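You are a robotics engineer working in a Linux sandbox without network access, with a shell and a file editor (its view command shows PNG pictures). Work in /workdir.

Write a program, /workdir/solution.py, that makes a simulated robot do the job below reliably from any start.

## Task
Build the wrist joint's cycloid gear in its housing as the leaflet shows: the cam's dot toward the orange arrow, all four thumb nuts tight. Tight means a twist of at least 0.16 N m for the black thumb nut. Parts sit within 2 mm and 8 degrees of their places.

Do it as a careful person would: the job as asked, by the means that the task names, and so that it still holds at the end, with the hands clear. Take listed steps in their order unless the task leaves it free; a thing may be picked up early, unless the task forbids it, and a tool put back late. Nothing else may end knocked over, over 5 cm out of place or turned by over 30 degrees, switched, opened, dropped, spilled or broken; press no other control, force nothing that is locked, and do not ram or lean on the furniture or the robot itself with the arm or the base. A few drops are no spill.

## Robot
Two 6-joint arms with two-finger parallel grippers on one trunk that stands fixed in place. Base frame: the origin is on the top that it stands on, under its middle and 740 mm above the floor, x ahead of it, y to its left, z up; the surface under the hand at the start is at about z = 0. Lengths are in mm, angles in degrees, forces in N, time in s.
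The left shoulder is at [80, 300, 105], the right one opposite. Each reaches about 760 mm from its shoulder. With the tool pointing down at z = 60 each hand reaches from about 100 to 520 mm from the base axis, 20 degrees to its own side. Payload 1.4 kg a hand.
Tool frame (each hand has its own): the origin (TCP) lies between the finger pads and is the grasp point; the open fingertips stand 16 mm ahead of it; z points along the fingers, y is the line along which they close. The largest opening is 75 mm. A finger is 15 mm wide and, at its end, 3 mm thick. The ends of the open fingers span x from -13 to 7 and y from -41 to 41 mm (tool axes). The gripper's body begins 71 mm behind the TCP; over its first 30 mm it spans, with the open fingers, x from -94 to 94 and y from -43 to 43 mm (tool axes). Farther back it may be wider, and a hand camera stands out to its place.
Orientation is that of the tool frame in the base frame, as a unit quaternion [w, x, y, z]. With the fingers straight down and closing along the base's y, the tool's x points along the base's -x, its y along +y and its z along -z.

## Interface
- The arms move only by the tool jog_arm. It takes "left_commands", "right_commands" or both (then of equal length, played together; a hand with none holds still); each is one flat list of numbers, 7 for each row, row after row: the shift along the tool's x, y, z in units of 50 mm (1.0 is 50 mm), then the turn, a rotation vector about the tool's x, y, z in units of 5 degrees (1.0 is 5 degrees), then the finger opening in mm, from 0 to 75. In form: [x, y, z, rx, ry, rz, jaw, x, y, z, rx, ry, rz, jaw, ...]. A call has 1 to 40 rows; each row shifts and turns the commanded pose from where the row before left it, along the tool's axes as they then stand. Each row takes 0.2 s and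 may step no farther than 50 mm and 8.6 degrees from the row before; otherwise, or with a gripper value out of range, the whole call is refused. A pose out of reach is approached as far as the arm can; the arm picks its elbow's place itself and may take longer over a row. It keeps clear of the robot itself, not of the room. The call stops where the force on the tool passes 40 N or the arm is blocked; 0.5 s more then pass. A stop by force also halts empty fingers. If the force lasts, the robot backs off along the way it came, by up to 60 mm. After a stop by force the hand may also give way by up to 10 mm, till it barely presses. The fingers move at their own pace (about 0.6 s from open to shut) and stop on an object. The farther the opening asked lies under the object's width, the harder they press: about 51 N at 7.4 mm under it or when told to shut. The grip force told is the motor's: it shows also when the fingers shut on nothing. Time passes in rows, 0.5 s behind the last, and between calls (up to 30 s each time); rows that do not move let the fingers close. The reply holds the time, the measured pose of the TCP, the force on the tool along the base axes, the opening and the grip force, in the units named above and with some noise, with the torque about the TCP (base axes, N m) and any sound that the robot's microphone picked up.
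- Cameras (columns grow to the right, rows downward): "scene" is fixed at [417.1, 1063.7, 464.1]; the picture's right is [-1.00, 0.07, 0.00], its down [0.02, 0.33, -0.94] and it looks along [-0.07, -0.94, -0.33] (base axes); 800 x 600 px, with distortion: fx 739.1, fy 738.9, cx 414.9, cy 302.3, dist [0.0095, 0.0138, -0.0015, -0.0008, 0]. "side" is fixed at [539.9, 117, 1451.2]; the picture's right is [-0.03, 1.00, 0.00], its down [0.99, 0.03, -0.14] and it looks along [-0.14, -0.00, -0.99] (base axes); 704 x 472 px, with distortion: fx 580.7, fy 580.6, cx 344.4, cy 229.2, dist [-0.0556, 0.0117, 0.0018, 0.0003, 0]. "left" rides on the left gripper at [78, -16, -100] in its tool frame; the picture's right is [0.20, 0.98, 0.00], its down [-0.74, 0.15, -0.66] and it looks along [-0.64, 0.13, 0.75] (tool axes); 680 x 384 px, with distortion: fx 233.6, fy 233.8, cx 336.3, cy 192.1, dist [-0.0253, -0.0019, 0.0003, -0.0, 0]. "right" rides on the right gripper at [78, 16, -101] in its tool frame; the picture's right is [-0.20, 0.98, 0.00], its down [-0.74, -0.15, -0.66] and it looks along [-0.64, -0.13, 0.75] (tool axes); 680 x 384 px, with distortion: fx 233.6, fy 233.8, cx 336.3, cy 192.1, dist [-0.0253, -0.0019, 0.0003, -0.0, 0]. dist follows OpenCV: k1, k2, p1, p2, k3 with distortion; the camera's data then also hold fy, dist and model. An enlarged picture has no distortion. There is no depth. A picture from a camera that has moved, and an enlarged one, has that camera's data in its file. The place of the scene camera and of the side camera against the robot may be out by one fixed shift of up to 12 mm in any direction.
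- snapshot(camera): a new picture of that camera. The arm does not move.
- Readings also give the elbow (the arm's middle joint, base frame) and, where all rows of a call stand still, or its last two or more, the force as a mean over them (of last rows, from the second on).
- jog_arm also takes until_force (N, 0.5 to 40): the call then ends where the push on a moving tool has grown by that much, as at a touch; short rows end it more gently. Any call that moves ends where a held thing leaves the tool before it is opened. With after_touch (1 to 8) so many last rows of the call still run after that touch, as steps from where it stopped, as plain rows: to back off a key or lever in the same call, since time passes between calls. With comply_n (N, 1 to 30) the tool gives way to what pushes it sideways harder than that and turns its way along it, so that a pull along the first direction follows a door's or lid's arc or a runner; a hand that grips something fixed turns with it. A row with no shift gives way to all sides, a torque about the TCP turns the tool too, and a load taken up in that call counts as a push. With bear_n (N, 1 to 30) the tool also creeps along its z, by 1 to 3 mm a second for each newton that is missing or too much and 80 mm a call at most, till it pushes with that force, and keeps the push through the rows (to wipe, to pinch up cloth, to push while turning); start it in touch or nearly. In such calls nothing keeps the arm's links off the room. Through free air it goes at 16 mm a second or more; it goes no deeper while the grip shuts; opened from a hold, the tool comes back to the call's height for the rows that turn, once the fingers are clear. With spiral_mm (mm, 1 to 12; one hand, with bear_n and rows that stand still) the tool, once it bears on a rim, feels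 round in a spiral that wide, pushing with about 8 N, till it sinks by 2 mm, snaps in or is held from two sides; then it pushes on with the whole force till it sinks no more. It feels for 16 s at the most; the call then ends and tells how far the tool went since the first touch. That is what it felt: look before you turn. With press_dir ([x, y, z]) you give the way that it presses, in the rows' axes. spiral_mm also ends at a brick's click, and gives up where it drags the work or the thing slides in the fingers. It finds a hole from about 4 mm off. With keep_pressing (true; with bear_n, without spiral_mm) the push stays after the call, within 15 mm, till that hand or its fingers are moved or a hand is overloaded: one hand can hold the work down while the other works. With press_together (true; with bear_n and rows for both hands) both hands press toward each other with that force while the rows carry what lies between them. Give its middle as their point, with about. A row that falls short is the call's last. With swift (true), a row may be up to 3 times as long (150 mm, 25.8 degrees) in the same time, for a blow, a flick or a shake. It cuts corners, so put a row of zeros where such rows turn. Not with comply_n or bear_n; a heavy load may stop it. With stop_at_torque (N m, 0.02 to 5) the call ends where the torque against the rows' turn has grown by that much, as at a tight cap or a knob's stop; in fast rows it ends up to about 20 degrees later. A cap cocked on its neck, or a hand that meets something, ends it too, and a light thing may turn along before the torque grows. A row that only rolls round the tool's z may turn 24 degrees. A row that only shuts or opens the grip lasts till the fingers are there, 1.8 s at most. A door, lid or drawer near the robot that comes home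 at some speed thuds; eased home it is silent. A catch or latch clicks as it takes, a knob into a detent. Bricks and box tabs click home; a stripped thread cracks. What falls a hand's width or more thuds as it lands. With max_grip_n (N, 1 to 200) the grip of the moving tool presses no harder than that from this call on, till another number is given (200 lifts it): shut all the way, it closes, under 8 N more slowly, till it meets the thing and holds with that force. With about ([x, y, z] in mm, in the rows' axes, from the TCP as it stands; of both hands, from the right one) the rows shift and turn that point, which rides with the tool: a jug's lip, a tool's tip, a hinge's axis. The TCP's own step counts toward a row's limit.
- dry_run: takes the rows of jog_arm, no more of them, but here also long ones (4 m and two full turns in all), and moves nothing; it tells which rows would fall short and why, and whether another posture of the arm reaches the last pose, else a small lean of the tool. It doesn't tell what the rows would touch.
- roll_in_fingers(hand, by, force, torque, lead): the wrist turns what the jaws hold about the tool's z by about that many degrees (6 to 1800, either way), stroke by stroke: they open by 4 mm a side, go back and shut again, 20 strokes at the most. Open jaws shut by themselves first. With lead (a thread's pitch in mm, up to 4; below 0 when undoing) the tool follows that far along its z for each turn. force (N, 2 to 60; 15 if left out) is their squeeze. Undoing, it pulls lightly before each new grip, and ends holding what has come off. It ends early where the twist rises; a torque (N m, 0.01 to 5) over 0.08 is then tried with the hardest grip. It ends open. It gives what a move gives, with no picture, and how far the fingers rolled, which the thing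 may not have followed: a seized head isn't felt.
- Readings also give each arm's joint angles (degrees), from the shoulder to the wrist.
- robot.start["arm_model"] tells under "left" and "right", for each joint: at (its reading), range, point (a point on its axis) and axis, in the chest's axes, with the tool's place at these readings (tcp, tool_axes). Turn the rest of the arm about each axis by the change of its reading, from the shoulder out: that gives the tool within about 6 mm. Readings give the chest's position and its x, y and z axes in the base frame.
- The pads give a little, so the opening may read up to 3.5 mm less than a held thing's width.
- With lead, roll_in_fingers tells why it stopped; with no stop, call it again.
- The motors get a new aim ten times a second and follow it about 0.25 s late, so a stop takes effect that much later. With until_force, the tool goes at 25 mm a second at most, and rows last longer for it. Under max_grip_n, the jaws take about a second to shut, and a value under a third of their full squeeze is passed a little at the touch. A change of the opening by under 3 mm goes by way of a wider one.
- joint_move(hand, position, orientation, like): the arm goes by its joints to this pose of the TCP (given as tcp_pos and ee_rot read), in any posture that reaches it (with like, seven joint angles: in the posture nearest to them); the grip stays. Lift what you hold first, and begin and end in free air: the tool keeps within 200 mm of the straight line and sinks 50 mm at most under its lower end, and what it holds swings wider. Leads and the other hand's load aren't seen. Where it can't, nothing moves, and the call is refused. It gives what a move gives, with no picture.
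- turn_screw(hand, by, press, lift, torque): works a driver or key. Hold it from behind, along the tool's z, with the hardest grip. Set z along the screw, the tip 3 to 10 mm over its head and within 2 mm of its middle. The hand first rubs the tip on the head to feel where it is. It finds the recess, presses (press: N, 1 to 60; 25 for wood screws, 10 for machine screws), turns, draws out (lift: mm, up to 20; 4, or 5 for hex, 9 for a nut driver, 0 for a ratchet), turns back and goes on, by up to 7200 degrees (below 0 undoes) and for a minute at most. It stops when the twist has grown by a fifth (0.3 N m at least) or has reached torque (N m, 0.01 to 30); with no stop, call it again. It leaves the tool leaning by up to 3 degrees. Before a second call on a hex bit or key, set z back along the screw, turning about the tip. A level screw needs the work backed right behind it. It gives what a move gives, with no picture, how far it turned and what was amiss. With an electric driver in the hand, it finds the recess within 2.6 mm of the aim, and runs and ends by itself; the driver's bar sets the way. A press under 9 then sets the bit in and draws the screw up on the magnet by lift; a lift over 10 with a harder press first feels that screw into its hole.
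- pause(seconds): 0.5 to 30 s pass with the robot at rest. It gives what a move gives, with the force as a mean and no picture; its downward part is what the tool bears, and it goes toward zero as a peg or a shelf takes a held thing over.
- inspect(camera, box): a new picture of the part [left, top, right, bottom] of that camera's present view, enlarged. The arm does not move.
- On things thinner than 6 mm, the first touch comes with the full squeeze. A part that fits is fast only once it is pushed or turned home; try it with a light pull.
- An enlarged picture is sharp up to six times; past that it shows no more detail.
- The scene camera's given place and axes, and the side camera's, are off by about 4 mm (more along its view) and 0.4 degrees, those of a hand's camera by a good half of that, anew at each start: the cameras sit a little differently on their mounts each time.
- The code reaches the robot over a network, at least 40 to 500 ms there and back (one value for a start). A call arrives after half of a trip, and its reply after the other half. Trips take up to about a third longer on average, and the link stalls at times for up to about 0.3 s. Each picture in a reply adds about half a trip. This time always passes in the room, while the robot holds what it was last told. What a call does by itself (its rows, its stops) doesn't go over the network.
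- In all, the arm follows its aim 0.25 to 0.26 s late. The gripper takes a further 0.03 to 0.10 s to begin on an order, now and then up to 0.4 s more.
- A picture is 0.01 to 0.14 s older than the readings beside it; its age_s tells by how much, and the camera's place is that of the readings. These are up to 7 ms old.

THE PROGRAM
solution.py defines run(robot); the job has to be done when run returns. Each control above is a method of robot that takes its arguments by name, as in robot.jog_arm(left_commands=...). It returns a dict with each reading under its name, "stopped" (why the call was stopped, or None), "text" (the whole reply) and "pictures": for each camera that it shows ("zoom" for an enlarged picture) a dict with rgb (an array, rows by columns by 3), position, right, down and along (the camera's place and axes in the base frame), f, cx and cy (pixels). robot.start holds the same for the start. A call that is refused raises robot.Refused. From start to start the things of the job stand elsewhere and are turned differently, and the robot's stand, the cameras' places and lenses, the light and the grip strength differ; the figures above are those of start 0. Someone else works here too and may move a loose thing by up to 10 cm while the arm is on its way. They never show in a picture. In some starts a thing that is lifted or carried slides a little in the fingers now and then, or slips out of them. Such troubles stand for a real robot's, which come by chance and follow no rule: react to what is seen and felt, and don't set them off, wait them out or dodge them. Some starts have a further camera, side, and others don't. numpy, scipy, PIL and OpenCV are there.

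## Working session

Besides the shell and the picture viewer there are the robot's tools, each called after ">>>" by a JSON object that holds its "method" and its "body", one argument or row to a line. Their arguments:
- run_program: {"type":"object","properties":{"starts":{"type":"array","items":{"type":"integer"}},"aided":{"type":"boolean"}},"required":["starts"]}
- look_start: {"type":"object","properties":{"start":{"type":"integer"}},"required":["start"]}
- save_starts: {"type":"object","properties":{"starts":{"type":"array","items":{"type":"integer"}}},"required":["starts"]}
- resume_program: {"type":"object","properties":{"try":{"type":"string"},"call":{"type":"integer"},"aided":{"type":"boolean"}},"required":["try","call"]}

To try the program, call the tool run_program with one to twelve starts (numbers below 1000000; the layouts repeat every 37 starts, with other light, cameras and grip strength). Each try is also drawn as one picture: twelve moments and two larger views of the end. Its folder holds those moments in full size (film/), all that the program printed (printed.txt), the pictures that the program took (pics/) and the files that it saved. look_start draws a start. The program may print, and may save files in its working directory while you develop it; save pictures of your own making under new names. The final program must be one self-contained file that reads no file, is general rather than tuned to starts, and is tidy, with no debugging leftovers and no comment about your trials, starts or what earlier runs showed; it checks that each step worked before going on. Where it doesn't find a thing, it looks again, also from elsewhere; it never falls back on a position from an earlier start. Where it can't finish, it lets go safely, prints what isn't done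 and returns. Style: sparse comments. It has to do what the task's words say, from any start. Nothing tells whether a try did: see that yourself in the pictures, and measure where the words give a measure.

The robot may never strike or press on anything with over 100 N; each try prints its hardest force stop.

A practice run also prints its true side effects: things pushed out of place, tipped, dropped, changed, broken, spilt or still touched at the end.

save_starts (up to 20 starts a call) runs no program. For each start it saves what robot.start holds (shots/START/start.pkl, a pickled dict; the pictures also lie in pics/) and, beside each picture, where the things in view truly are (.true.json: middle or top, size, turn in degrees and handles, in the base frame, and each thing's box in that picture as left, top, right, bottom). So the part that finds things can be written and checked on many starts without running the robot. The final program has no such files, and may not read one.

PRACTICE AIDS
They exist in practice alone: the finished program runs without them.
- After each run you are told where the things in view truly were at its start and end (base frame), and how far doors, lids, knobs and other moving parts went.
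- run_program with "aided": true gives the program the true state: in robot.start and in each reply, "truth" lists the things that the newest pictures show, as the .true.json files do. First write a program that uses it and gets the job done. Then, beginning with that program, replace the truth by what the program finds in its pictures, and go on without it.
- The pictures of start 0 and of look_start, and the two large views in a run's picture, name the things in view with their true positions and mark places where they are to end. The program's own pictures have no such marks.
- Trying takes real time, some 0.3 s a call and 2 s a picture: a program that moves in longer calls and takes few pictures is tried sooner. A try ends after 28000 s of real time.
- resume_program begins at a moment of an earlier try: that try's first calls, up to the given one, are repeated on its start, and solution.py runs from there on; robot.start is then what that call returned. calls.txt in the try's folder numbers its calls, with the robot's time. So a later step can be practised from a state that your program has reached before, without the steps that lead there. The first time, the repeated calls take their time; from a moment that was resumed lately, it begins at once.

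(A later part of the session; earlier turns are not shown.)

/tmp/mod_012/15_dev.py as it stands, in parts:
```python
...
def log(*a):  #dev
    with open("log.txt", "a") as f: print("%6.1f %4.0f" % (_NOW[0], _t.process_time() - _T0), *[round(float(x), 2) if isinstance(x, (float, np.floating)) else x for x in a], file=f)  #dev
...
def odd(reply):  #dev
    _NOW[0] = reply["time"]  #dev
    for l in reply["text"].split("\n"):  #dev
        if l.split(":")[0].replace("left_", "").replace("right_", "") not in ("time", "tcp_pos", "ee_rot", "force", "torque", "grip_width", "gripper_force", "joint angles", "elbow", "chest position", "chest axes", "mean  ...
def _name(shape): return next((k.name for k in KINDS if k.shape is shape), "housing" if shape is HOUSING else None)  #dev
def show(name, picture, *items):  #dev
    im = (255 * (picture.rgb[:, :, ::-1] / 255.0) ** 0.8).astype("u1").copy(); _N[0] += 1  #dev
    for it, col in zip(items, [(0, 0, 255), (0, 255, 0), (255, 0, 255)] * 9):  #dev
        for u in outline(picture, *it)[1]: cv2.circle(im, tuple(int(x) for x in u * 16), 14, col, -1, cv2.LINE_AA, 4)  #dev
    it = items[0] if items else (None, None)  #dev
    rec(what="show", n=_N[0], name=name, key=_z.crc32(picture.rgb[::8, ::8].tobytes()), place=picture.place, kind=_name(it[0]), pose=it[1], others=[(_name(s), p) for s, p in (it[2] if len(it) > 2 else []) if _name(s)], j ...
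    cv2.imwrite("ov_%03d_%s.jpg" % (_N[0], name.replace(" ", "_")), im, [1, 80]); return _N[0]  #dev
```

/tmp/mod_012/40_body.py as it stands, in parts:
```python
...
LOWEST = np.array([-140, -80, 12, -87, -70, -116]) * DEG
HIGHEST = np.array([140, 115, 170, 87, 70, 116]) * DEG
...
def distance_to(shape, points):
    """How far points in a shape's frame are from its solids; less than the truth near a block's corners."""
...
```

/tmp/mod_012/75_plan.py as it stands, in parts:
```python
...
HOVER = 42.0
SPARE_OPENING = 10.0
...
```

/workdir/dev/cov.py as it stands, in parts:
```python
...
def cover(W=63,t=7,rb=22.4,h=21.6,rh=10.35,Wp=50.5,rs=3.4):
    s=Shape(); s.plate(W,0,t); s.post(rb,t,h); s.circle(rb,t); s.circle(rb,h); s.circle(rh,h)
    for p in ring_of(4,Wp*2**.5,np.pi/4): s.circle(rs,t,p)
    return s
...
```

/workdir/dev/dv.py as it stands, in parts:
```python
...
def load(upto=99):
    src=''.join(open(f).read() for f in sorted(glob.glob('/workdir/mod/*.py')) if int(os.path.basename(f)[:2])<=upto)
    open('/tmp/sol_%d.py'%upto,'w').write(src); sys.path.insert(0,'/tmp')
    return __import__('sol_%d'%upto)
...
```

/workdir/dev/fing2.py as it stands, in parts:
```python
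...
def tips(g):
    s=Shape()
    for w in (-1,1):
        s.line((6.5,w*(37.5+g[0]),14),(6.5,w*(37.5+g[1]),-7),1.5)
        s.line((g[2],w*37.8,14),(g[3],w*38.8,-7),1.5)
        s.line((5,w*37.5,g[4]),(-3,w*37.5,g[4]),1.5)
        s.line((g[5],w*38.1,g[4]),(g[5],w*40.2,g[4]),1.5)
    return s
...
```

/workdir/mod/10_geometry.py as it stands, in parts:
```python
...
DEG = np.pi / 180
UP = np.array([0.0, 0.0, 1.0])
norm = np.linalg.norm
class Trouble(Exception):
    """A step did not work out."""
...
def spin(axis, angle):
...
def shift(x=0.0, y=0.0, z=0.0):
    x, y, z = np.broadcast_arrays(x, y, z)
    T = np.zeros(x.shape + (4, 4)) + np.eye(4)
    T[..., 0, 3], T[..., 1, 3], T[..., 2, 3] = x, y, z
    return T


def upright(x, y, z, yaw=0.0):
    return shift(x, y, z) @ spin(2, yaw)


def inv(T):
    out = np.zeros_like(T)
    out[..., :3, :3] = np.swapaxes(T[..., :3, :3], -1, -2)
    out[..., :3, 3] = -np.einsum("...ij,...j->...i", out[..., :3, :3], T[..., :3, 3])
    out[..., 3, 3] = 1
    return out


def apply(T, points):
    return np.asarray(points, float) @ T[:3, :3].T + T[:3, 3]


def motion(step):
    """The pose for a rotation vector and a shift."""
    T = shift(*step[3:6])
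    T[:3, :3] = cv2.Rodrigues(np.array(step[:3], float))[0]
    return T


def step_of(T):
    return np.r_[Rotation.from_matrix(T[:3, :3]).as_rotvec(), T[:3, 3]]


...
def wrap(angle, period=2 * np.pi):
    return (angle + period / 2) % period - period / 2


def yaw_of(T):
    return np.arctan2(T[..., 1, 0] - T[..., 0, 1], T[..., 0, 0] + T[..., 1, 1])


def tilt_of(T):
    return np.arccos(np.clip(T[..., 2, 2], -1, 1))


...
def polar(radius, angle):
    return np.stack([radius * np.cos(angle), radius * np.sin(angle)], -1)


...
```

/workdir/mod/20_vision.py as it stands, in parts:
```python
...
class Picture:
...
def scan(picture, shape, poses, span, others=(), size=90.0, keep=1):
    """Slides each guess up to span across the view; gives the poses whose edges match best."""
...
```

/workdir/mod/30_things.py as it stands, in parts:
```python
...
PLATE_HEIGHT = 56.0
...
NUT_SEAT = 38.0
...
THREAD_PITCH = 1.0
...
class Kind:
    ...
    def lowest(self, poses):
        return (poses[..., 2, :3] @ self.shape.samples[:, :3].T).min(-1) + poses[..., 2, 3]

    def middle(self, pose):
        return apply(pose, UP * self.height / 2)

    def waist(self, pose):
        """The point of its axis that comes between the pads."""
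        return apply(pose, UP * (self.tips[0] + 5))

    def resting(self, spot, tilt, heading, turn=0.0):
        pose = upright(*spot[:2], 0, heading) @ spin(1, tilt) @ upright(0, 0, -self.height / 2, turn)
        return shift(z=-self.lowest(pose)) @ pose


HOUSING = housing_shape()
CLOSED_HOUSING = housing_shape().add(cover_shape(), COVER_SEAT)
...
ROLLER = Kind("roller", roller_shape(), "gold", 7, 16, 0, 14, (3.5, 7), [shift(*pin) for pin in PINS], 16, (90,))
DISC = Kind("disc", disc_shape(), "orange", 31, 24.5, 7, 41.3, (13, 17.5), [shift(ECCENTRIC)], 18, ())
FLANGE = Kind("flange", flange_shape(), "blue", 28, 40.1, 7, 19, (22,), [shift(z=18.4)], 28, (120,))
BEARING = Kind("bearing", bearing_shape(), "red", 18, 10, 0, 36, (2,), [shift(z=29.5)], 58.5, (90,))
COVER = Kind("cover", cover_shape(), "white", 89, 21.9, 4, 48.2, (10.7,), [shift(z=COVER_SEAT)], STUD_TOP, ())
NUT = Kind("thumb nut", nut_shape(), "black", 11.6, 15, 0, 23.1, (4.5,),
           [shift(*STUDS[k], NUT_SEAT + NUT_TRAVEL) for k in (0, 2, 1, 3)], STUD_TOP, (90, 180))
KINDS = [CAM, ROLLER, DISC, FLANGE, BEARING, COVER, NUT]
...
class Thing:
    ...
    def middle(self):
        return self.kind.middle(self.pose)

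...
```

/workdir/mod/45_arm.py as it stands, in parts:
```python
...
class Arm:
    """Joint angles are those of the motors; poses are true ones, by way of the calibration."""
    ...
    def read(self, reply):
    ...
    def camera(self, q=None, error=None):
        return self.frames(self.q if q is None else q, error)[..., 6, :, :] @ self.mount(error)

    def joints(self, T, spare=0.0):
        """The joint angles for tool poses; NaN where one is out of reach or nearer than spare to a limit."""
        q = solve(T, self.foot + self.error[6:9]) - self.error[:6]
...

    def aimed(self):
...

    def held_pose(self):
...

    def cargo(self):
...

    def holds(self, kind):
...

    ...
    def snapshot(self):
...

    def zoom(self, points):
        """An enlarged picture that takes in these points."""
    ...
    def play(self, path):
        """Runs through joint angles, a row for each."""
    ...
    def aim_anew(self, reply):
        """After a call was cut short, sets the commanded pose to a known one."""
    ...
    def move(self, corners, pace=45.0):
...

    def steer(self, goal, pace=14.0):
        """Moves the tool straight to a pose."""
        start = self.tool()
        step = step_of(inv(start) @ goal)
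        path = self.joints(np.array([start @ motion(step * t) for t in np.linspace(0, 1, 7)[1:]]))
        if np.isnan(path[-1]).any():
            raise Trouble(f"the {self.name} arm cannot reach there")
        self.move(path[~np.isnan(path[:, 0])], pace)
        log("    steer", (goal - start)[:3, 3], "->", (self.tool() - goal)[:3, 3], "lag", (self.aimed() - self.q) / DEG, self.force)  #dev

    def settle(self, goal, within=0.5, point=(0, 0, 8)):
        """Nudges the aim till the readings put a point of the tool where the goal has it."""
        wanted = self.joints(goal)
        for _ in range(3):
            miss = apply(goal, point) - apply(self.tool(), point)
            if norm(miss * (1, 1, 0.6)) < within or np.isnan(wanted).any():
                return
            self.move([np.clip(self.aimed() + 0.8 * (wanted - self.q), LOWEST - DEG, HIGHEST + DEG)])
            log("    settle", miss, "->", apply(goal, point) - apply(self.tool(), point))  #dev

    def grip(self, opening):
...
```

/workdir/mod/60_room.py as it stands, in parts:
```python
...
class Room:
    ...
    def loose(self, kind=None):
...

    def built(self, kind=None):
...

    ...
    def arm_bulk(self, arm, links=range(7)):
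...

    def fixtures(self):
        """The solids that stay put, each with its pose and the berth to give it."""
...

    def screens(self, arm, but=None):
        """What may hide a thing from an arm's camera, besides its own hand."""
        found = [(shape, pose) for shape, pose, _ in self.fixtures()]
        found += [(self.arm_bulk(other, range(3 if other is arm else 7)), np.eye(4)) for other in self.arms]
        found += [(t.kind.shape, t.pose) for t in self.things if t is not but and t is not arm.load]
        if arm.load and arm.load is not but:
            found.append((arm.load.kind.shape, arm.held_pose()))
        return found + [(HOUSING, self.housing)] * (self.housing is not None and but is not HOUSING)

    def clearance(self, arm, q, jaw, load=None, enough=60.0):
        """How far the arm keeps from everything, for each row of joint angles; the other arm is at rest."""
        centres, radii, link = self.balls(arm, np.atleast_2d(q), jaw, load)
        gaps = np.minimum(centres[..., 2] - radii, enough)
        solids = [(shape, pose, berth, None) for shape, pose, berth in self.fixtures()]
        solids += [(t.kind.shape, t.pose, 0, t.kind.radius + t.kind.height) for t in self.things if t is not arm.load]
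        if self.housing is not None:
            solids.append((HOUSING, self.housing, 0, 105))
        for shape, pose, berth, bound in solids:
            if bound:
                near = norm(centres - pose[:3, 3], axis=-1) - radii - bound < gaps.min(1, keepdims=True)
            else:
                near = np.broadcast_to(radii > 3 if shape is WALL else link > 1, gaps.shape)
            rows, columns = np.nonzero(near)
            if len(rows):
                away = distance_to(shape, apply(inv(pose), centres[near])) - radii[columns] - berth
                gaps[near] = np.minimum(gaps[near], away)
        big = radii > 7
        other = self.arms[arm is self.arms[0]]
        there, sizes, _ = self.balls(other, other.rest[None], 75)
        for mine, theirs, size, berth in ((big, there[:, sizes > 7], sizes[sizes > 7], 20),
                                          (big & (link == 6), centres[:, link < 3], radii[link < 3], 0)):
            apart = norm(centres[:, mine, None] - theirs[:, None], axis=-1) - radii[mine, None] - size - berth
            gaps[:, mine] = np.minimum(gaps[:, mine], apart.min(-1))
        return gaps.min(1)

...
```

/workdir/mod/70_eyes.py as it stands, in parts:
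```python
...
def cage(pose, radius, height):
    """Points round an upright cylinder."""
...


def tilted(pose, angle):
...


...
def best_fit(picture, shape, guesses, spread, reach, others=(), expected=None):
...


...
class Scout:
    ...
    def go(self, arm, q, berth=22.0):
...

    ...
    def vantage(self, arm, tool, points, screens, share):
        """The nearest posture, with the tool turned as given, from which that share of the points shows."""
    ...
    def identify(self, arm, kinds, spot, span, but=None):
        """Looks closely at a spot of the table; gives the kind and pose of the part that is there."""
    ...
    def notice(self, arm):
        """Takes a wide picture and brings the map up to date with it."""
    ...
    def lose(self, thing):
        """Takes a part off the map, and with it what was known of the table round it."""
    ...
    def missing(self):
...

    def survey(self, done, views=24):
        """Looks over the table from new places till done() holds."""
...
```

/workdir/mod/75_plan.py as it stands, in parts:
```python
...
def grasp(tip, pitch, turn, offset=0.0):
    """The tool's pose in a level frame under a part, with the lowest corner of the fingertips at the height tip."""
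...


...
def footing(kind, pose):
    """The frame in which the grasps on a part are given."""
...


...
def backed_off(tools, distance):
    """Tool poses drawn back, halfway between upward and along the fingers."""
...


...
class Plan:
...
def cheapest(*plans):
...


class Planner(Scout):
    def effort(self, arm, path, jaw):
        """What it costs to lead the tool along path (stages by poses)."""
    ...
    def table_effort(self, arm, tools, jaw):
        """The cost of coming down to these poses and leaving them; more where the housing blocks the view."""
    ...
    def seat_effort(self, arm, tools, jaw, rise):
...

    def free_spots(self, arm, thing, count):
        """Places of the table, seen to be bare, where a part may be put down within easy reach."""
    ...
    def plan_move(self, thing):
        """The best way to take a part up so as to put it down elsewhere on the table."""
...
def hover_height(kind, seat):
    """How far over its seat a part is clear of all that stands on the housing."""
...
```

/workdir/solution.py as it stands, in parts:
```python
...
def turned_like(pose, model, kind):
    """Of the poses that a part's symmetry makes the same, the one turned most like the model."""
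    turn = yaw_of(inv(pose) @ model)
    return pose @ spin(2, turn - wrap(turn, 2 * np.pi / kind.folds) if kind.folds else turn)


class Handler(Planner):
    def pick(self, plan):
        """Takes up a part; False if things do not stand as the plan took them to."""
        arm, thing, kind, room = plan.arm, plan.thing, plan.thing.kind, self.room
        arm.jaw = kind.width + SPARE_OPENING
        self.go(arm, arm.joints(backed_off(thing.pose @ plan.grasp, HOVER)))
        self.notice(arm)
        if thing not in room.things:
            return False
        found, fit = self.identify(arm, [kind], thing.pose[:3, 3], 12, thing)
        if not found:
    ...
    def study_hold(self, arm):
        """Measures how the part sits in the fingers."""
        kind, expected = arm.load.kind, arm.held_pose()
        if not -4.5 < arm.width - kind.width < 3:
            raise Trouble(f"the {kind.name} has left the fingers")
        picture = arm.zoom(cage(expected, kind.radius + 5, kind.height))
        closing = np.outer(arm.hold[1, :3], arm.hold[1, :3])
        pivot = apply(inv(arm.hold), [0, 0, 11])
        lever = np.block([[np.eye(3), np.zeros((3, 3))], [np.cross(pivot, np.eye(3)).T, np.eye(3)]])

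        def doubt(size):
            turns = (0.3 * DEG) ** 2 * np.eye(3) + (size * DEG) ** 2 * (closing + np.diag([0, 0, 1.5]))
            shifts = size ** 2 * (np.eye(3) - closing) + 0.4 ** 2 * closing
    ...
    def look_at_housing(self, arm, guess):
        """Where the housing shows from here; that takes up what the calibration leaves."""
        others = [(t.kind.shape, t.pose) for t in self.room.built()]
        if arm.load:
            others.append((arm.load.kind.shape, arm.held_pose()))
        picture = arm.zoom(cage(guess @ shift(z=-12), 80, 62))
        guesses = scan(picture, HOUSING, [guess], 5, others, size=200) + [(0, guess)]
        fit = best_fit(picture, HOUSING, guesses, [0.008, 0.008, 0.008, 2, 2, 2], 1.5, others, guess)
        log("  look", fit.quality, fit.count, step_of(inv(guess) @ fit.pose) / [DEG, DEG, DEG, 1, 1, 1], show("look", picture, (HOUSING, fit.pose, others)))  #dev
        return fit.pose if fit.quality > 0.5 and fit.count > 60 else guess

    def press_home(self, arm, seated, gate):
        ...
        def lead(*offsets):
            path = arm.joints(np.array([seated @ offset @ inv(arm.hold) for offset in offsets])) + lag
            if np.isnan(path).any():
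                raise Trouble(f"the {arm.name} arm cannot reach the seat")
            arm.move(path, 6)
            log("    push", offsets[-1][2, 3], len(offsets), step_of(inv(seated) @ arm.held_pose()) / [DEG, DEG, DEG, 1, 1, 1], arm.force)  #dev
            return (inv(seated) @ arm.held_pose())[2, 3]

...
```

```bash
cd /workdir && cat > mod/80_hands.py <<'EOF'
# ---------------------------------------------------------------- taking up and putting down

def turned_like(pose, model, kind):
    """Of the poses that a part's symmetry makes the same, the one turned most like the model."""
    if kind in (ROLLER, BEARING) and pose[:3, 2] @ model[:3, 2] < 0:
        pose = pose @ shift(z=kind.height) @ spin(0, np.pi)
    turn = yaw_of(inv(pose) @ model)
    return pose @ spin(2, turn - wrap(turn, 2 * np.pi / kind.folds) if kind.folds else turn)


class Handler(Planner):
    def sight(self, arm, thing, tool):
        """Comes to a pose over a part and measures it; None if it is no longer where it was."""
        kind, room = thing.kind, self.room
        points = cage(thing.pose, kind.radius * 0.65, kind.height)
        self.go(arm, self.vantage(arm, tool, points, room.screens(arm, thing, near=points[0]), 0.9))
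        self.notice(arm)
        if thing not in room.things:
            return None
        if thing.on_table():
            pose = self.identify(arm, [kind], thing.middle(), 12, thing)[1]
        else:
            pose = self.find_astray(arm, thing)
        if pose is None:
            self.lose(thing)
            return None
        pose = turned_like(pose, thing.pose, kind)
        moved = step_of(inv(footing(kind, thing.pose)) @ footing(kind, pose))
        log("sight", kind.name, arm.name, "q", arm.q / DEG, "moved", moved / [DEG, DEG, DEG, 1, 1, 1], "lag", (arm.aimed() - arm.q) / DEG)  #dev
        floor = kind.lowest(pose) if thing.on_table() else 0.0
        thing.pose = shift(z=-floor) @ pose
        if norm(moved[3:5]) + 50 * norm(moved[:3]) > 14:
            return None
        if abs(arm.aimed() - arm.joints(tool)).max() > DEG:
            self.go(arm, arm.joints(tool), 10.0)
        return shift(z=np.clip(floor, -4, 4)) @ thing.pose

    def find_astray(self, arm, thing):
        """The pose of a part that is on the housing but not in its seat."""
        kind, others = thing.kind, self.room.screens(arm, thing)
        picture = arm.zoom(cage(thing.pose, kind.radius + 9, kind.height))
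        guesses = scan(picture, kind.shape, tilted(thing.pose, 6 * DEG), 6, others, size=130)[:5]
        fit = best_fit(picture, kind.shape, guesses, [0.1, 0.1, 0.1, 2, 2, 2], 1.5, others, thing.pose)
        log("  astray", kind.name, fit.quality, fit.count, show("astray", picture, (kind.shape, fit.pose, others)))  #dev
        return fit.pose if fit.quality > 0.6 else None

    def pick(self, plan):
        """Takes up a part; False if things do not stand as the plan took them to."""
        arm, thing, kind = plan.arm, plan.thing, plan.thing.kind
        on_table = thing.on_table()

        def above(tool, distance):
            return backed_off(tool, distance) if on_table else shift(z=distance) @ tool

        arm.jaw = kind.width + plan.spare
        pose = self.sight(arm, thing, above(footing(kind, thing.pose) @ plan.grasp, HOVER))
        if pose is None:
            return False
        goal = footing(kind, pose) @ plan.grasp
        on_map = arm.joints(footing(kind, thing.pose) @ plan.grasp)
        if np.isnan(arm.joints(goal) + on_map).any() or self.room.clearance(arm, on_map, arm.jaw) < 0:
            return False
        arm.steer(above(goal, 16))
        if plan.spare < SPARE_OPENING:
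            arm.settle(above(goal, 16), 1.0)
            arm.nudge(above(goal, 3))
        else:
            arm.steer(above(goal, 3))
        arm.settle(goal)
        log("  at", (inv(goal) @ arm.tool())[:3, 3], "lag", (arm.aimed() - arm.q) / DEG)  #dev
        arm.grip(kind.width - 8)
        log("  width", arm.width, (inv(goal) @ arm.tool())[:3, 3])  #dev
        if not arm.holds(kind):
            arm.grip(kind.width + plan.spare)
            arm.steer(above(goal, HOVER))
            return False
        arm.load, arm.hold = thing, inv(arm.tool()) @ pose
        arm.hold = arm.first_hold = shift(y=-kind.waist(arm.hold)[1]) @ arm.hold
        arm.steer(above(goal, 20))
        arm.nudge(above(goal, HOVER))
        self.study_hold(arm)
        return True

    def study_hold(self, arm):
        """Measures how the part sits in the fingers."""
        kind, expected = arm.load.kind, arm.held_pose()
        if not arm.holds(kind):
            raise Trouble(f"the {kind.name} has left the fingers")
        picture = arm.zoom(cage(expected, kind.radius + 5, kind.height))
        closing = np.outer(arm.hold[1, :3], arm.hold[1, :3])
        pivot = apply(inv(arm.hold), [0, 0, 11])
        lever = np.block([[np.eye(3), np.zeros((3, 3))], [np.cross(pivot, np.eye(3)).T, np.eye(3)]])

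        def doubt(size):
            turns = (0.3 * DEG) ** 2 * np.eye(3) + (size * DEG) ** 2 * (closing + np.diag([0, 0, 1.5]))
            shifts = size ** 2 * (np.eye(3) - closing) + 0.4 ** 2 * closing
            return lever @ block_diag(turns, shifts) @ lever.T

        others = self.room.screens(arm, arm.load, near=expected[:3, 3])
        guesses = scan(picture, kind.shape, [expected], 2.5, others, size=160) + [(0, expected)]
        fit = best_fit(picture, kind.shape, guesses, doubt(1.2), 1.0, others, arm.tool() @ arm.first_hold)
        if fit.count < 35:
            return
        if fit.quality < 0.8:
            about = arm.tool() @ shift(z=11)
            poses = [about @ spin(1, tilt * DEG) @ inv(about) @ expected @ spin(2, yaw * DEG)
                     for tilt in range(-30, 31, 5) for yaw in ((0, -6, 6) if kind.folds else (0,))]
            guesses = scan(picture, kind.shape, poses, 9, others, size=120)[:6]
            other = best_fit(picture, kind.shape, guesses, doubt(5), 2.0, others)
            if other.quality > max(0.7, fit.quality + 0.08):
                fit, arm.first_hold = other, inv(arm.tool()) @ other.pose
                log("  SLID", step_of(inv(expected) @ other.pose) / [DEG, DEG, DEG, 1, 1, 1])  #dev
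        log("  hold", kind.name, fit.quality, fit.count, (inv(arm.tool()) @ fit.pose - arm.first_hold)[:3, 3], step_of(inv(arm.tool() @ arm.first_hold) @ fit.pose)[:3] / DEG, show("hold", picture, (kind.shape, fit.pose, others)))  #dev
        if fit.quality > 0.6:
            arm.hold = inv(arm.tool()) @ fit.pose

    def let_go(self, arm, pose, spare):
        thing = arm.load
        thing.pose, arm.load = pose, None
        arm.grip(thing.kind.width + spare)

    def put_down(self, arm):
        """Puts the held part on a free place of the table, as upright as the arm can."""
        thing, kind = arm.load, arm.load.kind
        self.notice(arm)
        tilts = np.arange(-180, 180, 4) * DEG
        tools = inv(arm.hold) @ spin(1, tilts)
        fine = (tools[:, 2, 2] < -0.6) & (abs(tools[:, 2, 1]) < 0.3)
        tilts, tools = tilts[fine], tools[fine]
        middles = (tools @ arm.hold @ shift(z=kind.height / 2))[:, :3, 3]
        tools = shift(-middles[:, 0], -middles[:, 1], -kind.lowest(tools @ arm.hold)) @ tools
        drops = (2.5 - np.min([(tools @ shift(x, 0, 16))[:, 2, 3] for x in (-5.5, 7)], 0)).clip(0)
        tools = np.array([[shift(*spot) @ upright(0, 0, drops, heading * DEG) @ tools for heading in range(0, 360, 20)]
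                          for spot in self.free_spots(arm, thing, 6)])
        if tools.size == 0:
            raise Trouble(f"there is no room for the {kind.name}")
        costs = self.table_effort(arm, tools, kind.width + SPARE_OPENING) + drops / 2 + abs(tilts) / (3 * DEG)
        costs += 0.4 * np.arange(len(tools))[:, None, None]
        if not np.isfinite(costs.min()):
            raise Trouble(f"there is no way to put the {kind.name} down")
        goal = tools[np.unravel_index(costs.argmin(), costs.shape)]
        planned = goal @ arm.hold
        self.go(arm, arm.joints(backed_off(goal, HOVER)))
        self.study_hold(arm)
        goal = shift(z=max(0, -kind.lowest(goal @ arm.hold))) @ goal
        arm.steer(backed_off(goal, 12))
        arm.nudge(shift(z=-2) @ goal, 4)
        log("  put", kind.name, planned[:3, 3], tilt_of(planned) / DEG, "off", (arm.tool() - goal)[:3, 3])  #dev
        tilt = min((0, *kind.lies), key=lambda rest: abs(rest * DEG - tilt_of(planned)))
        rest = kind.resting(kind.middle(planned), tilt * DEG, np.arctan2(planned[1, 2], planned[0, 2]))
        self.let_go(arm, rest @ spin(2, yaw_of(inv(rest) @ planned)), SPARE_OPENING)
        thing.moves += 1
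        arm.steer(backed_off(goal, HOVER))

    def plan_pull(self, thing):
        """An arm, a pose for its shut fingers on a part beyond grasp, and the shift that brings the part nearer."""
        kind, room = thing.kind, self.room
        arm = min(self.arms, key=lambda other: norm(other.foot - thing.middle()))
        out = np.arctan2(*(thing.middle() - arm.foot)[1::-1])
        top = (2, apply(thing.pose, kind.shape.samples[:, :3])[:, 2].max())
        ahead, height = {DISC: (-24, 10), FLANGE: (-22, 7), BEARING: (-13, 10), COVER: (-48, 8)}.get(kind, top)
        tools = np.array([spin(2, out + heading * DEG) @ spin(1, np.pi - pitch * DEG) @ spin(2, roll * DEG)
                          for heading in (-8, 0, 8) for pitch in range(40, 72, 4) for roll in range(-90, 91, 15)])
        corners = np.array([(tools @ shift(x, y, 16))[:, :3, 3] for x in (-5.5, 7) for y in (-3, 3)])
        touching = (corners[..., 2] < corners[..., 2].min(0) + 1.0)[..., None]
        spot = np.r_[thing.middle()[:2] + polar(ahead, out), height]
        tools = shift(*(spot - (corners * touching).sum(0) / touching.sum(0)).T) @ tools
        costs = self.effort(arm, np.array([shift(z=z) @ tools for z in (2, 7, 20, HOVER)]), 0)
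        best = (np.inf, arm, None, None)
        room.things.remove(thing)
        for aside in (0, -25, 25, -50, 50):
            pull = np.r_[polar(-55.0, out + aside * DEG), 0]
            way = np.linspace(0, pull, 6)[1:] + np.r_[thing.middle()[:2], 3]
            solids = [f[:2] for f in room.fixtures()] + [(t.kind.shape, t.pose) for t in room.things]
            if all(distance_to(shape, apply(inv(pose), way)).min() > kind.radius + 2 for shape, pose in solids):
                path = np.array([shift(*pull * part - 2 * UP) @ tools for part in (0, 0.5, 1)])
                total = costs + self.effort(arm, path, 0) + abs(aside) / 15
                best = min(best, (total.min(), arm, tools[total.argmin()], pull), key=lambda option: option[0])
        room.things.append(thing)
        return best[1:] if np.isfinite(best[0]) else None

    def pull_near(self, thing, arm, tool, pull):
        """Presses a fingertip on a part and slides it over the table."""
        arm.jaw, before = 30.0, thing.middle()
        pose = self.sight(arm, thing, shift(z=HOVER) @ tool)
        if pose is None:
            return
        tool = shift(*thing.kind.middle(pose) - before) @ tool
        arm.grip(0)
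        arm.nudge(shift(z=10) @ tool)
        arm.settle(shift(z=3) @ tool, 1.0, (0, 0, 16))
        path = arm.joints(np.array([shift(*pull * part - 5 * UP) @ tool for part in np.linspace(0, 1, 6)]))
        if np.isnan(path).any():
            raise Trouble(f"the {thing.kind.name} is out of reach")
        path += arm.aimed() - arm.q
        arm.move(path[:1], 4)
        log("  press", (arm.tool() - tool)[:3, 3], arm.force)  #dev
        arm.move(path[1:], 6)
        log("  pulled", (arm.tool() - tool)[:3, 3], arm.force, pull)  #dev
        thing.pose = shift(*(arm.tool() - tool)[:2, 3]) @ thing.pose
        arm.nudge(shift(z=HOVER) @ arm.tool())


EOF
cat > mod/85_fitting.py <<'EOF'
# ---------------------------------------------------------------- setting parts in

# Where to aim beside the seat on each try: toward the camera and across, in units of the part's leeway.
TRIALS = [(0, 0), (0, 0), (1, 0), (-1, 0), (0, 1), (0, -1), (1.8, 0), (-1.8, 0), (1, 1), (-1, -1), (1, -1), (-1, 1)]
TIGHT = 0.24
STROKE_STEP = 8 * DEG


class Fitter(Handler):
    def look_at_housing(self, arm, guess, doubt=1.0):
        """Where the housing shows from here; that takes up what the calibration leaves."""
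        closed = bool(self.room.built(COVER))
        shape = CLOSED_HOUSING if closed else HOUSING
        others = [(t.kind.shape, t.pose) for t in self.room.built() if t.kind is NUT or not closed]
        if arm.load:
            others.append((arm.load.kind.shape, arm.held_pose()))
        picture = arm.zoom(cage(guess @ shift(z=-12), 80, 62))
        guesses = scan(picture, shape, [guess], 5 * doubt, others, size=200) + [(0, guess)]
        fit = best_fit(picture, shape, guesses, np.array([0.008, 0.008, 0.008, 2, 2, 2]) * doubt, 1.5, others, guess)
        log("  look", fit.quality, fit.count, step_of(inv(guess) @ fit.pose) / [DEG, DEG, DEG, 1, 1, 1], show("look", picture, (shape, fit.pose, others)))  #dev
        return fit.pose if fit.quality > 0.55 and fit.count > 30 else guess

    def press_home(self, arm, seated, level):
        """Lowers the held part with a light push; tells how far it stays up."""
        lag = arm.aimed() - arm.q
        while True:
            depth = max(level - 12, -4.5)
            path = arm.joints(seated @ shift(z=[(level + depth) / 2, depth]) @ inv(arm.hold)) + lag
            if np.isnan(path).any():
                raise Trouble(f"the {arm.name} arm cannot reach the seat")
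            arm.move(path, 6)
            log("    push", depth, step_of(inv(seated) @ arm.held_pose()) / [DEG, DEG, DEG, 1, 1, 1], arm.force)  #dev
            before, level = level, (inv(seated) @ arm.held_pose())[2, 3]
            if before - level < 2 or (level < 1.8 and depth < -4):
                return level

    def set_in(self, arm, seat):
        """Lines the held part up over its seat by eye and pushes it home; False if it is badly held for that."""
        kind, room = arm.load.kind, self.room
        folds, rise = kind.folds or 36, hover_height(kind, seat)
        places = kind.seats[seat] @ spin(2, np.arange(folds) * 2 * np.pi / folds)
        costs = self.seat_effort(arm, room.housing @ places @ inv(arm.hold), kind.width + 5, rise)
        if not np.isfinite(costs.min()):
            return False
        place = places[costs.argmin()]
        gate = kind.mouth + 2.5 - place[2, 3]
        hover = shift(z=rise) @ room.housing @ place @ inv(arm.hold)
        self.go(arm, self.vantage(arm, hover, apply(room.housing, HOUSING.samples[::3, :3]), [], 0.35))
        log("set", kind.name, seat, arm.name, "q", arm.q / DEG, "cost", costs.min(), "aside", (arm.tool() - hover)[:3, 3])  #dev
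        self.study_hold(arm)
        housing = first_seen = self.look_at_housing(arm, room.housing)
        if norm((arm.tool() - hover)[:2, 3]) > 15:
            self.go(arm, arm.joints(hover), 8.0)
        toward = inv(room.housing @ place) @ arm.camera()
        toward = spin(2, np.arctan2(toward[1, 3], toward[0, 3]))
        for trial in TRIALS:
            aside = shift(*apply(toward, [1.1 * trial[0], 1.1 * trial[1], 0]))
            for look in range(5):
                miss = step_of(inv(housing @ place @ aside) @ arm.held_pose())
                log("  miss", miss / [DEG, DEG, DEG, 1, 1, 1], "lag", (arm.aimed() - arm.q) / DEG)  #dev
                if miss[5] < gate + 3 and norm(miss[3:5]) + abs(miss[2]) * kind.radius * bool(kind.folds) < 0.7 + 0.2 * look:
                    break
                goal = housing @ place @ aside @ shift(z=gate + 6 * (miss[5] > gate + 16)) @ inv(arm.hold)
                if np.isnan(arm.joints(goal)).any():
                    return False
                if miss[5] > gate + 10:
                    arm.nudge(shift(z=3) @ goal)
                arm.settle(goal, 0.6, arm.hold[:3, 3])
                self.study_hold(arm)
                housing = self.look_at_housing(arm, first_seen, 0.35 if kind is COVER else 0.7)
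            if self.press_home(arm, housing @ place @ aside, gate) < 2.5:
                log("SEATED", kind.name, TRIALS.index(trial), (inv(housing @ place) @ arm.held_pose())[:3, 3])  #dev
                self.release(arm, seat, housing, place)
                return True
            log("STUCK", kind.name, trial)  #dev
            arm.nudge(housing @ place @ shift(z=gate + 4) @ inv(arm.hold))
            self.study_hold(arm)
            housing = self.look_at_housing(arm, first_seen, 0.35 if kind is COVER else 0.7)
        return False

    def release(self, arm, seat, housing, place):
        """Lets go of a part in its seat, and looks whether it stays there as it should."""
        thing, kind, room = arm.load, arm.load.kind, self.room
        tool = housing @ place @ inv(arm.hold)
        self.let_go(arm, room.housing @ place, 7)
        thing.seat = seat
        arm.steer(shift(z=min(hover_height(kind, seat), 20)) @ tool)
        arm.steer(shift(z=max(hover_height(kind, seat), 35)) @ tool)
        if kind is COVER:
            miss = inv(housing) @ self.look_at_housing(arm, housing, 2.0)
        else:
            miss = self.misfit(arm, thing, self.look_at_housing(arm, housing))
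        log("SITS", kind.name, None if miss is None else step_of(miss) / [DEG, DEG, DEG, 1, 1, 1])  #dev
        if miss is None:
            self.lose(thing)
        elif norm(miss[:3, 3]) > 2.3 or tilt_of(miss) > 4 * DEG:
            thing.seat, thing.pose = None, thing.pose @ miss

    def misfit(self, arm, thing, housing):
        """How a built-in part stands against its pose on the map; None if it does not show."""
        kind, seen = thing.kind, housing @ inv(self.room.housing)
        others = [(HOUSING, housing)] + [(t.kind.shape, seen @ t.pose) for t in self.room.built() if t is not thing]
        expected = seen @ thing.pose
        picture = arm.zoom(cage(expected @ shift(z=-5), kind.radius + 4, kind.height + 14))
        guesses = [(0, expected @ shift(z=z)) for z in (0, -2, 2, 4, 7, 11, 15)]
        fit = best_fit(picture, kind.shape, guesses, [0.02, 0.02, 0.1, 0.6, 0.6, 5], 1.2, others, expected)
        log("  misfit", kind.name, fit.quality, fit.count, show("sits", picture, (kind.shape, fit.pose, others)))  #dev
        return inv(expected) @ fit.pose if fit.quality > 0.55 else None

    # ---- the thumb nuts

    def widest_stroke(self, thing):
        """The arm and the row of grasps, in clockwise order, that turn a nut farthest in one go."""
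        turns, best = -STROKE_STEP * np.arange(90), (0.0, None, None)
        for arm, pitch in product(self.arms, (4, 11, 18, 26, 34)):
            options = grasp(NUT.tips[0], pitch * DEG, turns)
            q = arm.joints(np.array([thing.pose @ shift(z=z) @ options for z in (0, -9, 25)]), 4 * DEG)
            fine = ~np.isnan(q).any((0, 2))
            if fine.any():
                fine[fine] = self.room.clearance(arm, q[0, fine], NUT.width + SPARE_OPENING, enough=4) > 2
            first = 0
            for k in range(len(turns)):
                if not fine[k] or (k > first and abs(q[0, k] - q[0, k - 1]).max() > 3 * STROKE_STEP):
                    first = k + 1
                    continue
                score = (k - first) * (1 - 0.005 * abs(pitch - 11)) * (1 - norm(arm.foot - thing.middle()) / 2000)
                best = max(best, (score, arm, options[first:k + 1]), key=lambda option: option[0])
        if best[0] < 2:
            raise Trouble("a thumb nut cannot be turned")
        return best[1:]

    def tighten(self, thing):
        """Runs a nut down its stud, stroke by stroke, till it bears on the cover and takes the twist."""
        room, (arm, options) = self.room, self.widest_stroke(thing)
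        log("tighten", thing.seat, arm.name, len(options))  #dev
        opening, housing = NUT.width + SPARE_OPENING, room.housing
        arm.jaw = opening
        self.go(arm, arm.joints(shift(z=25) @ thing.pose @ options[0]))
        twisted = False
        for _ in range(int(14 * 2 * np.pi / STROKE_STEP / len(options))):
            housing = self.look_at_housing(arm, housing)
            miss = self.misfit(arm, thing, housing)
            if miss is None:
                raise Trouble("a thumb nut does not show on its stud")
            thing.pose = thing.pose @ shift(z=miss[2, 3])
            level = thing.pose[2, 3] - PLATE_HEIGHT - NUT_SEAT
            log("NUT", level, miss[:2, 3], twisted)  #dev
            pose = housing @ inv(room.housing) @ thing.pose
            if twisted and level < 1.2:
                thing.tight = True
                arm.steer(shift(z=35) @ arm.tool())
                return
            arm.steer(pose @ options[0])
            arm.settle(pose @ options[0], 1.0)
            arm.grip(NUT.width - 8)
            done, twisted = self.stroke(arm, pose, options, level)
            arm.jaw = opening
            back = arm.joints(pose @ shift(z=1) @ options[[done, done] + list(range(done, -1, -1))])
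            arm.play(back[~np.isnan(back[:, 0])])
        raise Trouble("a thumb nut does not come tight")

    def stroke(self, arm, pose, options, level):
        """Turns the gripped nut, slowly where it may meet the cover; tells how far, and whether it came tight."""
        path = arm.joints(pose @ shift(z=-3) @ options)
        if np.isnan(path).any() or not arm.holds(NUT):
            raise Trouble("a thumb nut is not gripped")
        free = int((level - 0.8) / THREAD_PITCH * 2 * np.pi / STROKE_STEP)
        done = 0
        while done < len(path) - 1:
            last = min(max(free, done + 2), len(path) - 1)
            arm.play(path[done + 1:last + 1])
            done = last
            log("    turn", done, arm.torque, arm.width, (inv(pose @ options[done]) @ arm.tool())[:3, 3], (arm.aimed() - arm.q) / DEG)  #dev
            if arm.torque[2] > TIGHT:
                return done, True
        return done, False


EOF
cat > mod/90_job.py <<'EOF'
# ---------------------------------------------------------------- the job

class Builder(Fitter):
    def handle(self, plan, seat):
        if self.pick(plan) and not (plan.direct and self.set_in(plan.arm, seat)):
            self.lift(plan.arm)
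            self.put_down(plan.arm)

    def work_on(self, kind, seat):
        """Takes one step toward filling a seat."""
        room = self.room
        self.survey(lambda: room.loose(kind), 10)
        if not room.loose(kind):
            self.dismissed = []
            raise Trouble(f"no {kind.name} is to be seen")
        plan = Plan()
        things = sorted(room.loose(kind), key=lambda t: (t.on_table(), norm(t.middle() - room.housing[:3, 3])))
        for thing in things:
            plan = cheapest(plan, self.plan(thing, seat))
            if plan.cost < 12 or (np.isfinite(plan.cost) and not thing.on_table()):
                break
        log("PLAN", kind.name, seat, plan.cost, plan.direct, plan.spare)  #dev
        if np.isfinite(plan.cost):
            return self.handle(plan, seat)
        for thing in things:
            if min(norm(arm.foot - thing.middle()) for arm in self.arms) > 600:
                pull = self.plan_pull(thing)
                if pull:
                    return self.pull_near(thing, *pull)
            for other in room.loose():
                if other is not thing and norm(other.middle() - thing.middle()) < other.kind.radius + 75:
                    plan = cheapest(plan, self.plan_move(other))
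        if not np.isfinite(plan.cost):
            raise Trouble(f"no {kind.name} can be got at")
        self.handle(plan, seat)

    def clear_nuts_from_housing(self):
        """Moves away the nuts that could hardly be got at once the cover is on."""
        room = self.room
        self.survey(lambda: len(room.loose(NUT)) >= len(NUT.seats), 6)
        for thing in room.loose(NUT):
            if thing in room.things and norm(thing.middle() - room.housing[:3, 3]) < 190:
                room.things.append(Thing(COVER, room.housing @ COVER.seats[0], 0))
                later = self.plan_move(thing).cost
                room.things.pop()
                plan = self.plan_move(thing)
                if later > plan.cost + 3:
                    self.handle(plan, None)

    def lift(self, arm):
        """Raises the hand till it, and what it holds, is clear of things nearby."""
        for rise in (40, 25, 12):
            if self.room.clearance(arm, arm.q, max(arm.jaw, arm.width), arm.cargo())[0] > 8:
                return
            if not np.isnan(arm.joints(shift(z=rise) @ arm.tool())).any():
                arm.nudge(shift(z=rise) @ arm.tool())

    def recover(self):
        """Gets both hands empty and into free air."""
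        for arm in self.arms:
            if arm.load:
                arm.grip(arm.jaw)
                if not arm.holds(arm.load.kind):
                    thing, arm.load = arm.load, None
                    thing.pose = arm.tool() @ arm.hold
                    self.lose(thing)
            elif arm.width > arm.jaw + 2:
                arm.grip(arm.width + SPARE_OPENING)
            self.lift(arm)
            if arm.load:
                self.put_down(arm)

    def persist(self, step, done, tries):
        """Repeats a step till it is done, clearing up after each mishap."""
        for _ in range(tries):
            if done():
                return
            try:
                self.recover()
                step()
            except Trouble as trouble:
                print(f"Trying again: {trouble}.")
                log("TROUBLE", trouble)  #dev
        if not done():
            raise Trouble("it did not work in several tries")

    def fill(self, kind):
        for seat in range(len(kind.seats)):
            self.persist(lambda: self.work_on(kind, seat), lambda: any(t.seat == seat for t in self.room.built(kind)), 14)

    def build(self):
        self.survey(lambda: not self.missing(), 14)
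        for kind in KINDS:
            self.fill(kind)
        for nut in self.room.built(NUT):
            self.persist(lambda: self.tighten(nut), lambda: nut.tight, 4)


EOF
python3 - <<'EOF'
def sub(p,a,b,n=1):
    s=open(p).read(); assert a in s,(p,a); open(p,'w').write(s.replace(a,b) if n==0 else s.replace(a,b,n))
def cut(p,a,b,new):
    s=open(p).read(); i=s.index(a); j=len(s) if b is None else s.index(b,i); open(p,'w').write(s[:i]+new+s[j:])
cut('/workdir/mod/45_arm.py',"    def steer(","    def settle",'''    def steer(self, goal, pace=14.0, lead=0.0):
        """Aims the tool straight at a pose."""
        start = self.tool()
        step = step_of(inv(start) @ goal)
        path = self.joints(np.array([start @ motion(step * t) for t in np.linspace(0, 1, 7)[1:]]))
        if np.isnan(path[-1]).any():
            raise Trouble(f"the {self.name} arm cannot reach there")
        self.move(np.clip(path[~np.isnan(path[:, 0])] + lead, LOWEST - DEG, HIGHEST + DEG), pace)
        log("    steer", (goal - start)[:3, 3], "->", (self.tool() - goal)[:3, 3], "lag", (self.aimed() - self.q) / DEG, self.force)  #dev

    def nudge(self, goal, pace=14.0):
        """Steers with the aim as far ahead as the joints now lag."""
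        self.steer(goal, pace, np.clip(self.aimed() - self.q, -2 * DEG, 2 * DEG))

''')
cut('/workdir/mod/60_room.py',"    def screens(","    def clearance",'''    def screens(self, arm, but=None, near=None):
        """What may hide a thing from an arm's camera, besides its own hand; near a point, only what stands there."""
        found = [(shape, pose) for shape, pose, _ in self.fixtures()]
        if near is None:
            found += [(self.arm_bulk(other, range(3 if other is arm else 7)), np.eye(4)) for other in self.arms]
        found += [(t.kind.shape, t.pose) for t in self.things if t is not but and t is not arm.load
                  and (near is None or norm(t.middle() - near) < 150 + t.kind.radius)]
        if arm.load and arm.load is not but:
            found.append((arm.load.kind.shape, arm.held_pose()))
        return found + [(HOUSING, self.housing)] * (self.housing is not None and but is not HOUSING)

''')
sub('/workdir/mod/15_dev.py','"housing" if shape is HOUSING else None','"housing" if shape is HOUSING else "closed" if shape is CLOSED_HOUSING else None')
EOF
cat > dev/x_lib.py <<'EOF'
def _layout(robot):
    for i in range(37):
        s=_p.load(open(f'/workdir/shots/{i}/start.pkl','rb'))
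        if norm(np.subtract(s['pictures']['scene']['position'],robot.start['pictures']['scene']['position']))<1: return i
def _save(s,name):
    _p.dump((s.__dict__|{'arms':None,'room':None}, [dict(a.__dict__,robot=None,reply=None,load=None) for a in s.arms], dict(housing=s.room.housing,leaflet=s.room.leaflet), [(t.kind.name,t.pose,t.seat) for t in s.room.things]),open(name+'.state','wb')); log('STATE',name)
class _U(_p.Unpickler):
    def find_class(s,m,n): return globals()[n] if n in('Picture',) else super().find_class(m,n)
def _load(robot,path):
    d,arms,room,things=_U(open(path,'rb')).load(); s=Builder.__new__(Builder); s.__dict__.update(d); s.arms=[]
    for a in arms:
        arm=Arm.__new__(Arm); arm.__dict__.update(a); arm.robot=robot; s.arms.append(arm)
        if arm.lens is None: arm.lens=Picture(robot.snapshot(camera=arm.name)['pictures'][arm.name])
    s.room=Room(s.arms); s.room.__dict__.update(room)
    s.room.things=[Thing(next(k for k in KINDS if k.name==n),p,seat) for n,p,seat in things]
    return s
EOF
cat > dev/x_t.py <<'EOF'
def run(robot):
    s=_load(robot,'/workdir/runs/012_start7/cover.state'); room=s.room
    s.fill(NUT); _save(s,'nuts')
    for nut in room.built(NUT): s.persist(lambda: s.tighten(nut), lambda: nut.tight, 2); _save(s,'tight%d'%nut.seat)
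    arm=next(a for a in s.arms if abs(a.q-a.rest).max()>.1); s.go(arm,arm.rest)
    log('LAG0',(arm.aimed()-arm.q)/DEG)
    r=robot.jog_arm(**{arm.name+'_commands':[.5,0,0,0,0,1,40]*6},until_force=.5); arm.read(r); odd(r); arm.aim_anew(r)
    arm.move([arm.rest]); log('LAG1',(arm.aimed()-arm.q)/DEG)
EOF
cat build.sh; cat dev/x_lib.py dev/x_t.py > /tmp/x.py; ./build.sh /tmp/x.py; python3 -c "import solution"; tail -3 runs/012_start7/calls.txt | cut -c1-200
```

```text
#!/bin/bash
# build.sh [final | extra.py]
cd /workdir
if [ "$1" = final ]; then cat mod/*.py | grep -v '#dev$' > solution.py; else cat mod/*.py $1 > solution.py; fi
python3 -m py_compile solution.py && wc -l solution.py
2108 solution.py
578 701.7 s jog_arm
579 701.9 s inspect
580 702.6 s inspect
```

>>> {"method": "resume_program", "body": {
  "try": "012_start7",
  "call": 580
}}

```text
start 7: the program crashed; ended at 1178 s after 298 calls; force stops 0; side effects: none; picture: runs/013_start7/film.png
truly, at the start (base frame, mm): eccentric cam middle [501.0, -117.0, 9.0], turned -44.0 degrees; bronze roller middle [239.0, -84.0, 8.0], turned -95.0 degrees; bronze roller middle [196.0, -154.0, 8.0], turned -82.0 degrees; bronze roller middle [164.0, 76.0, 8.0], turned -83.0 degrees; bronze roller middle [307.0, -26.0, 8.0], turned -81.0 degrees; bronze roller middle [229.0, 231.0, 8.0], turned 169.0 degrees; bronze roller middle [289.0, 56.0, 8.0], turned -152.0 degrees; bronze roller middle [223.0, 58.0, 8.0], turned 137.0 degrees; bronze roller middle [180.0, -207.0, 8.0], turned 164.0 degrees; cycloid disc middle [73.0, -80.0, 12.0], turned 99.0 degrees; output flange middle [292.0, -223.0, 20.0], turned 34.0 degrees; ball bearing middle [451.0, -66.0, 5.0], turned -71.0 degrees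; gear cover middle [535.0, -292.0, 11.0], turned -39.0 degrees; black thumb nut middle [437.0, -472.0, 8.0], turned -86.0 degrees; black thumb nut middle [602.0, -405.0, 8.0], turned -66.0 degrees; black thumb nut middle [717.0, -175.0, 8.0], turned 105.0 degrees
truly, at the end (base frame, mm): eccentric cam middle [373.0, -140.0, 65.0], turned -45.0 degrees; bronze roller middle [408.0, -138.0, 64.0], turned -140.0 degrees; bronze roller middle [397.0, -113.0, 64.0], turned -87.0 degrees; bronze roller middle [346.0, -163.0, 64.0], turned -139.0 degrees; bronze roller middle [397.0, -164.0, 64.0], turned -107.0 degrees; bronze roller middle [371.0, -174.0, 64.0], turned 115.0 degrees; bronze roller middle [346.0, -112.0, 64.0], turned -177.0 degrees; bronze roller middle [335.0, -138.0, 64.0], turned 103.0 degrees; bronze roller middle [371.0, -102.0, 64.0], turned 169.0 degrees; cycloid disc middle [372.0, -140.0, 68.0], turned 5.0 degrees; output flange middle [372.0, -138.0, 94.0], turned 58.0 degrees; ball bearing middle [372.0, -138.0, 90.0], turned -36.0 degrees; gear cover middle [372.0, -138.0, 97.0], turned -45.0 degrees; black thumb nut middle [442.0, -138.0, 108.0], turned -30.0 degrees; black thumb nut middle [371.0, -67.0, 108.0], turned -21.0 degrees; black thumb nut middle [301.0, -138.0, 108.0], turned 101.0 degrees
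Traceback (most recent call last):
  File "solution.py", line 2103, in run
    s.fill(NUT); _save(s,'nuts')
                 ~~~~~^^^^^^^^^^
  File "solution.py", line 2090, in _save
    _p.dump((s.__dict__|{'arms':None,'room':None}, [dict(a.__dict__,robot=None,reply=None,load=None) for a in s.arms], dict(housing=s.room.housing,leaflet=s.room.leaflet), [(t.kind.name,t.pose,t.seat) for t in s.room.things]),open(name+'.state','wb')); log('STATE',name)
    ~~~~~~~^^^^^^^^^^^^^^^^^^^^^^^^^^^^^^^^^^^^^^^^^^^^^^^^^^^^^^^^^^^^^^^^^^^^^^^^^^^^^^^^^^^^^^^^^^^^^^^^^^^^^^^^^^^^^^^^^^^^^^^^^^^^^^^^^^^^^^^^^^^^^^^^^^^^^^^^^^^^^^^^^^^^^^^^^^^^^^^^^^^^^^^^^^^^^^^^^^^^^^^^^^^^^^^^^^^^^^^^^^^^^^^^^^^^^^^^^^^^^^^^
_pickle.PicklingError: Can't pickle <class '<run_path>.Picture'>: import of module '<run_path>' failed
```

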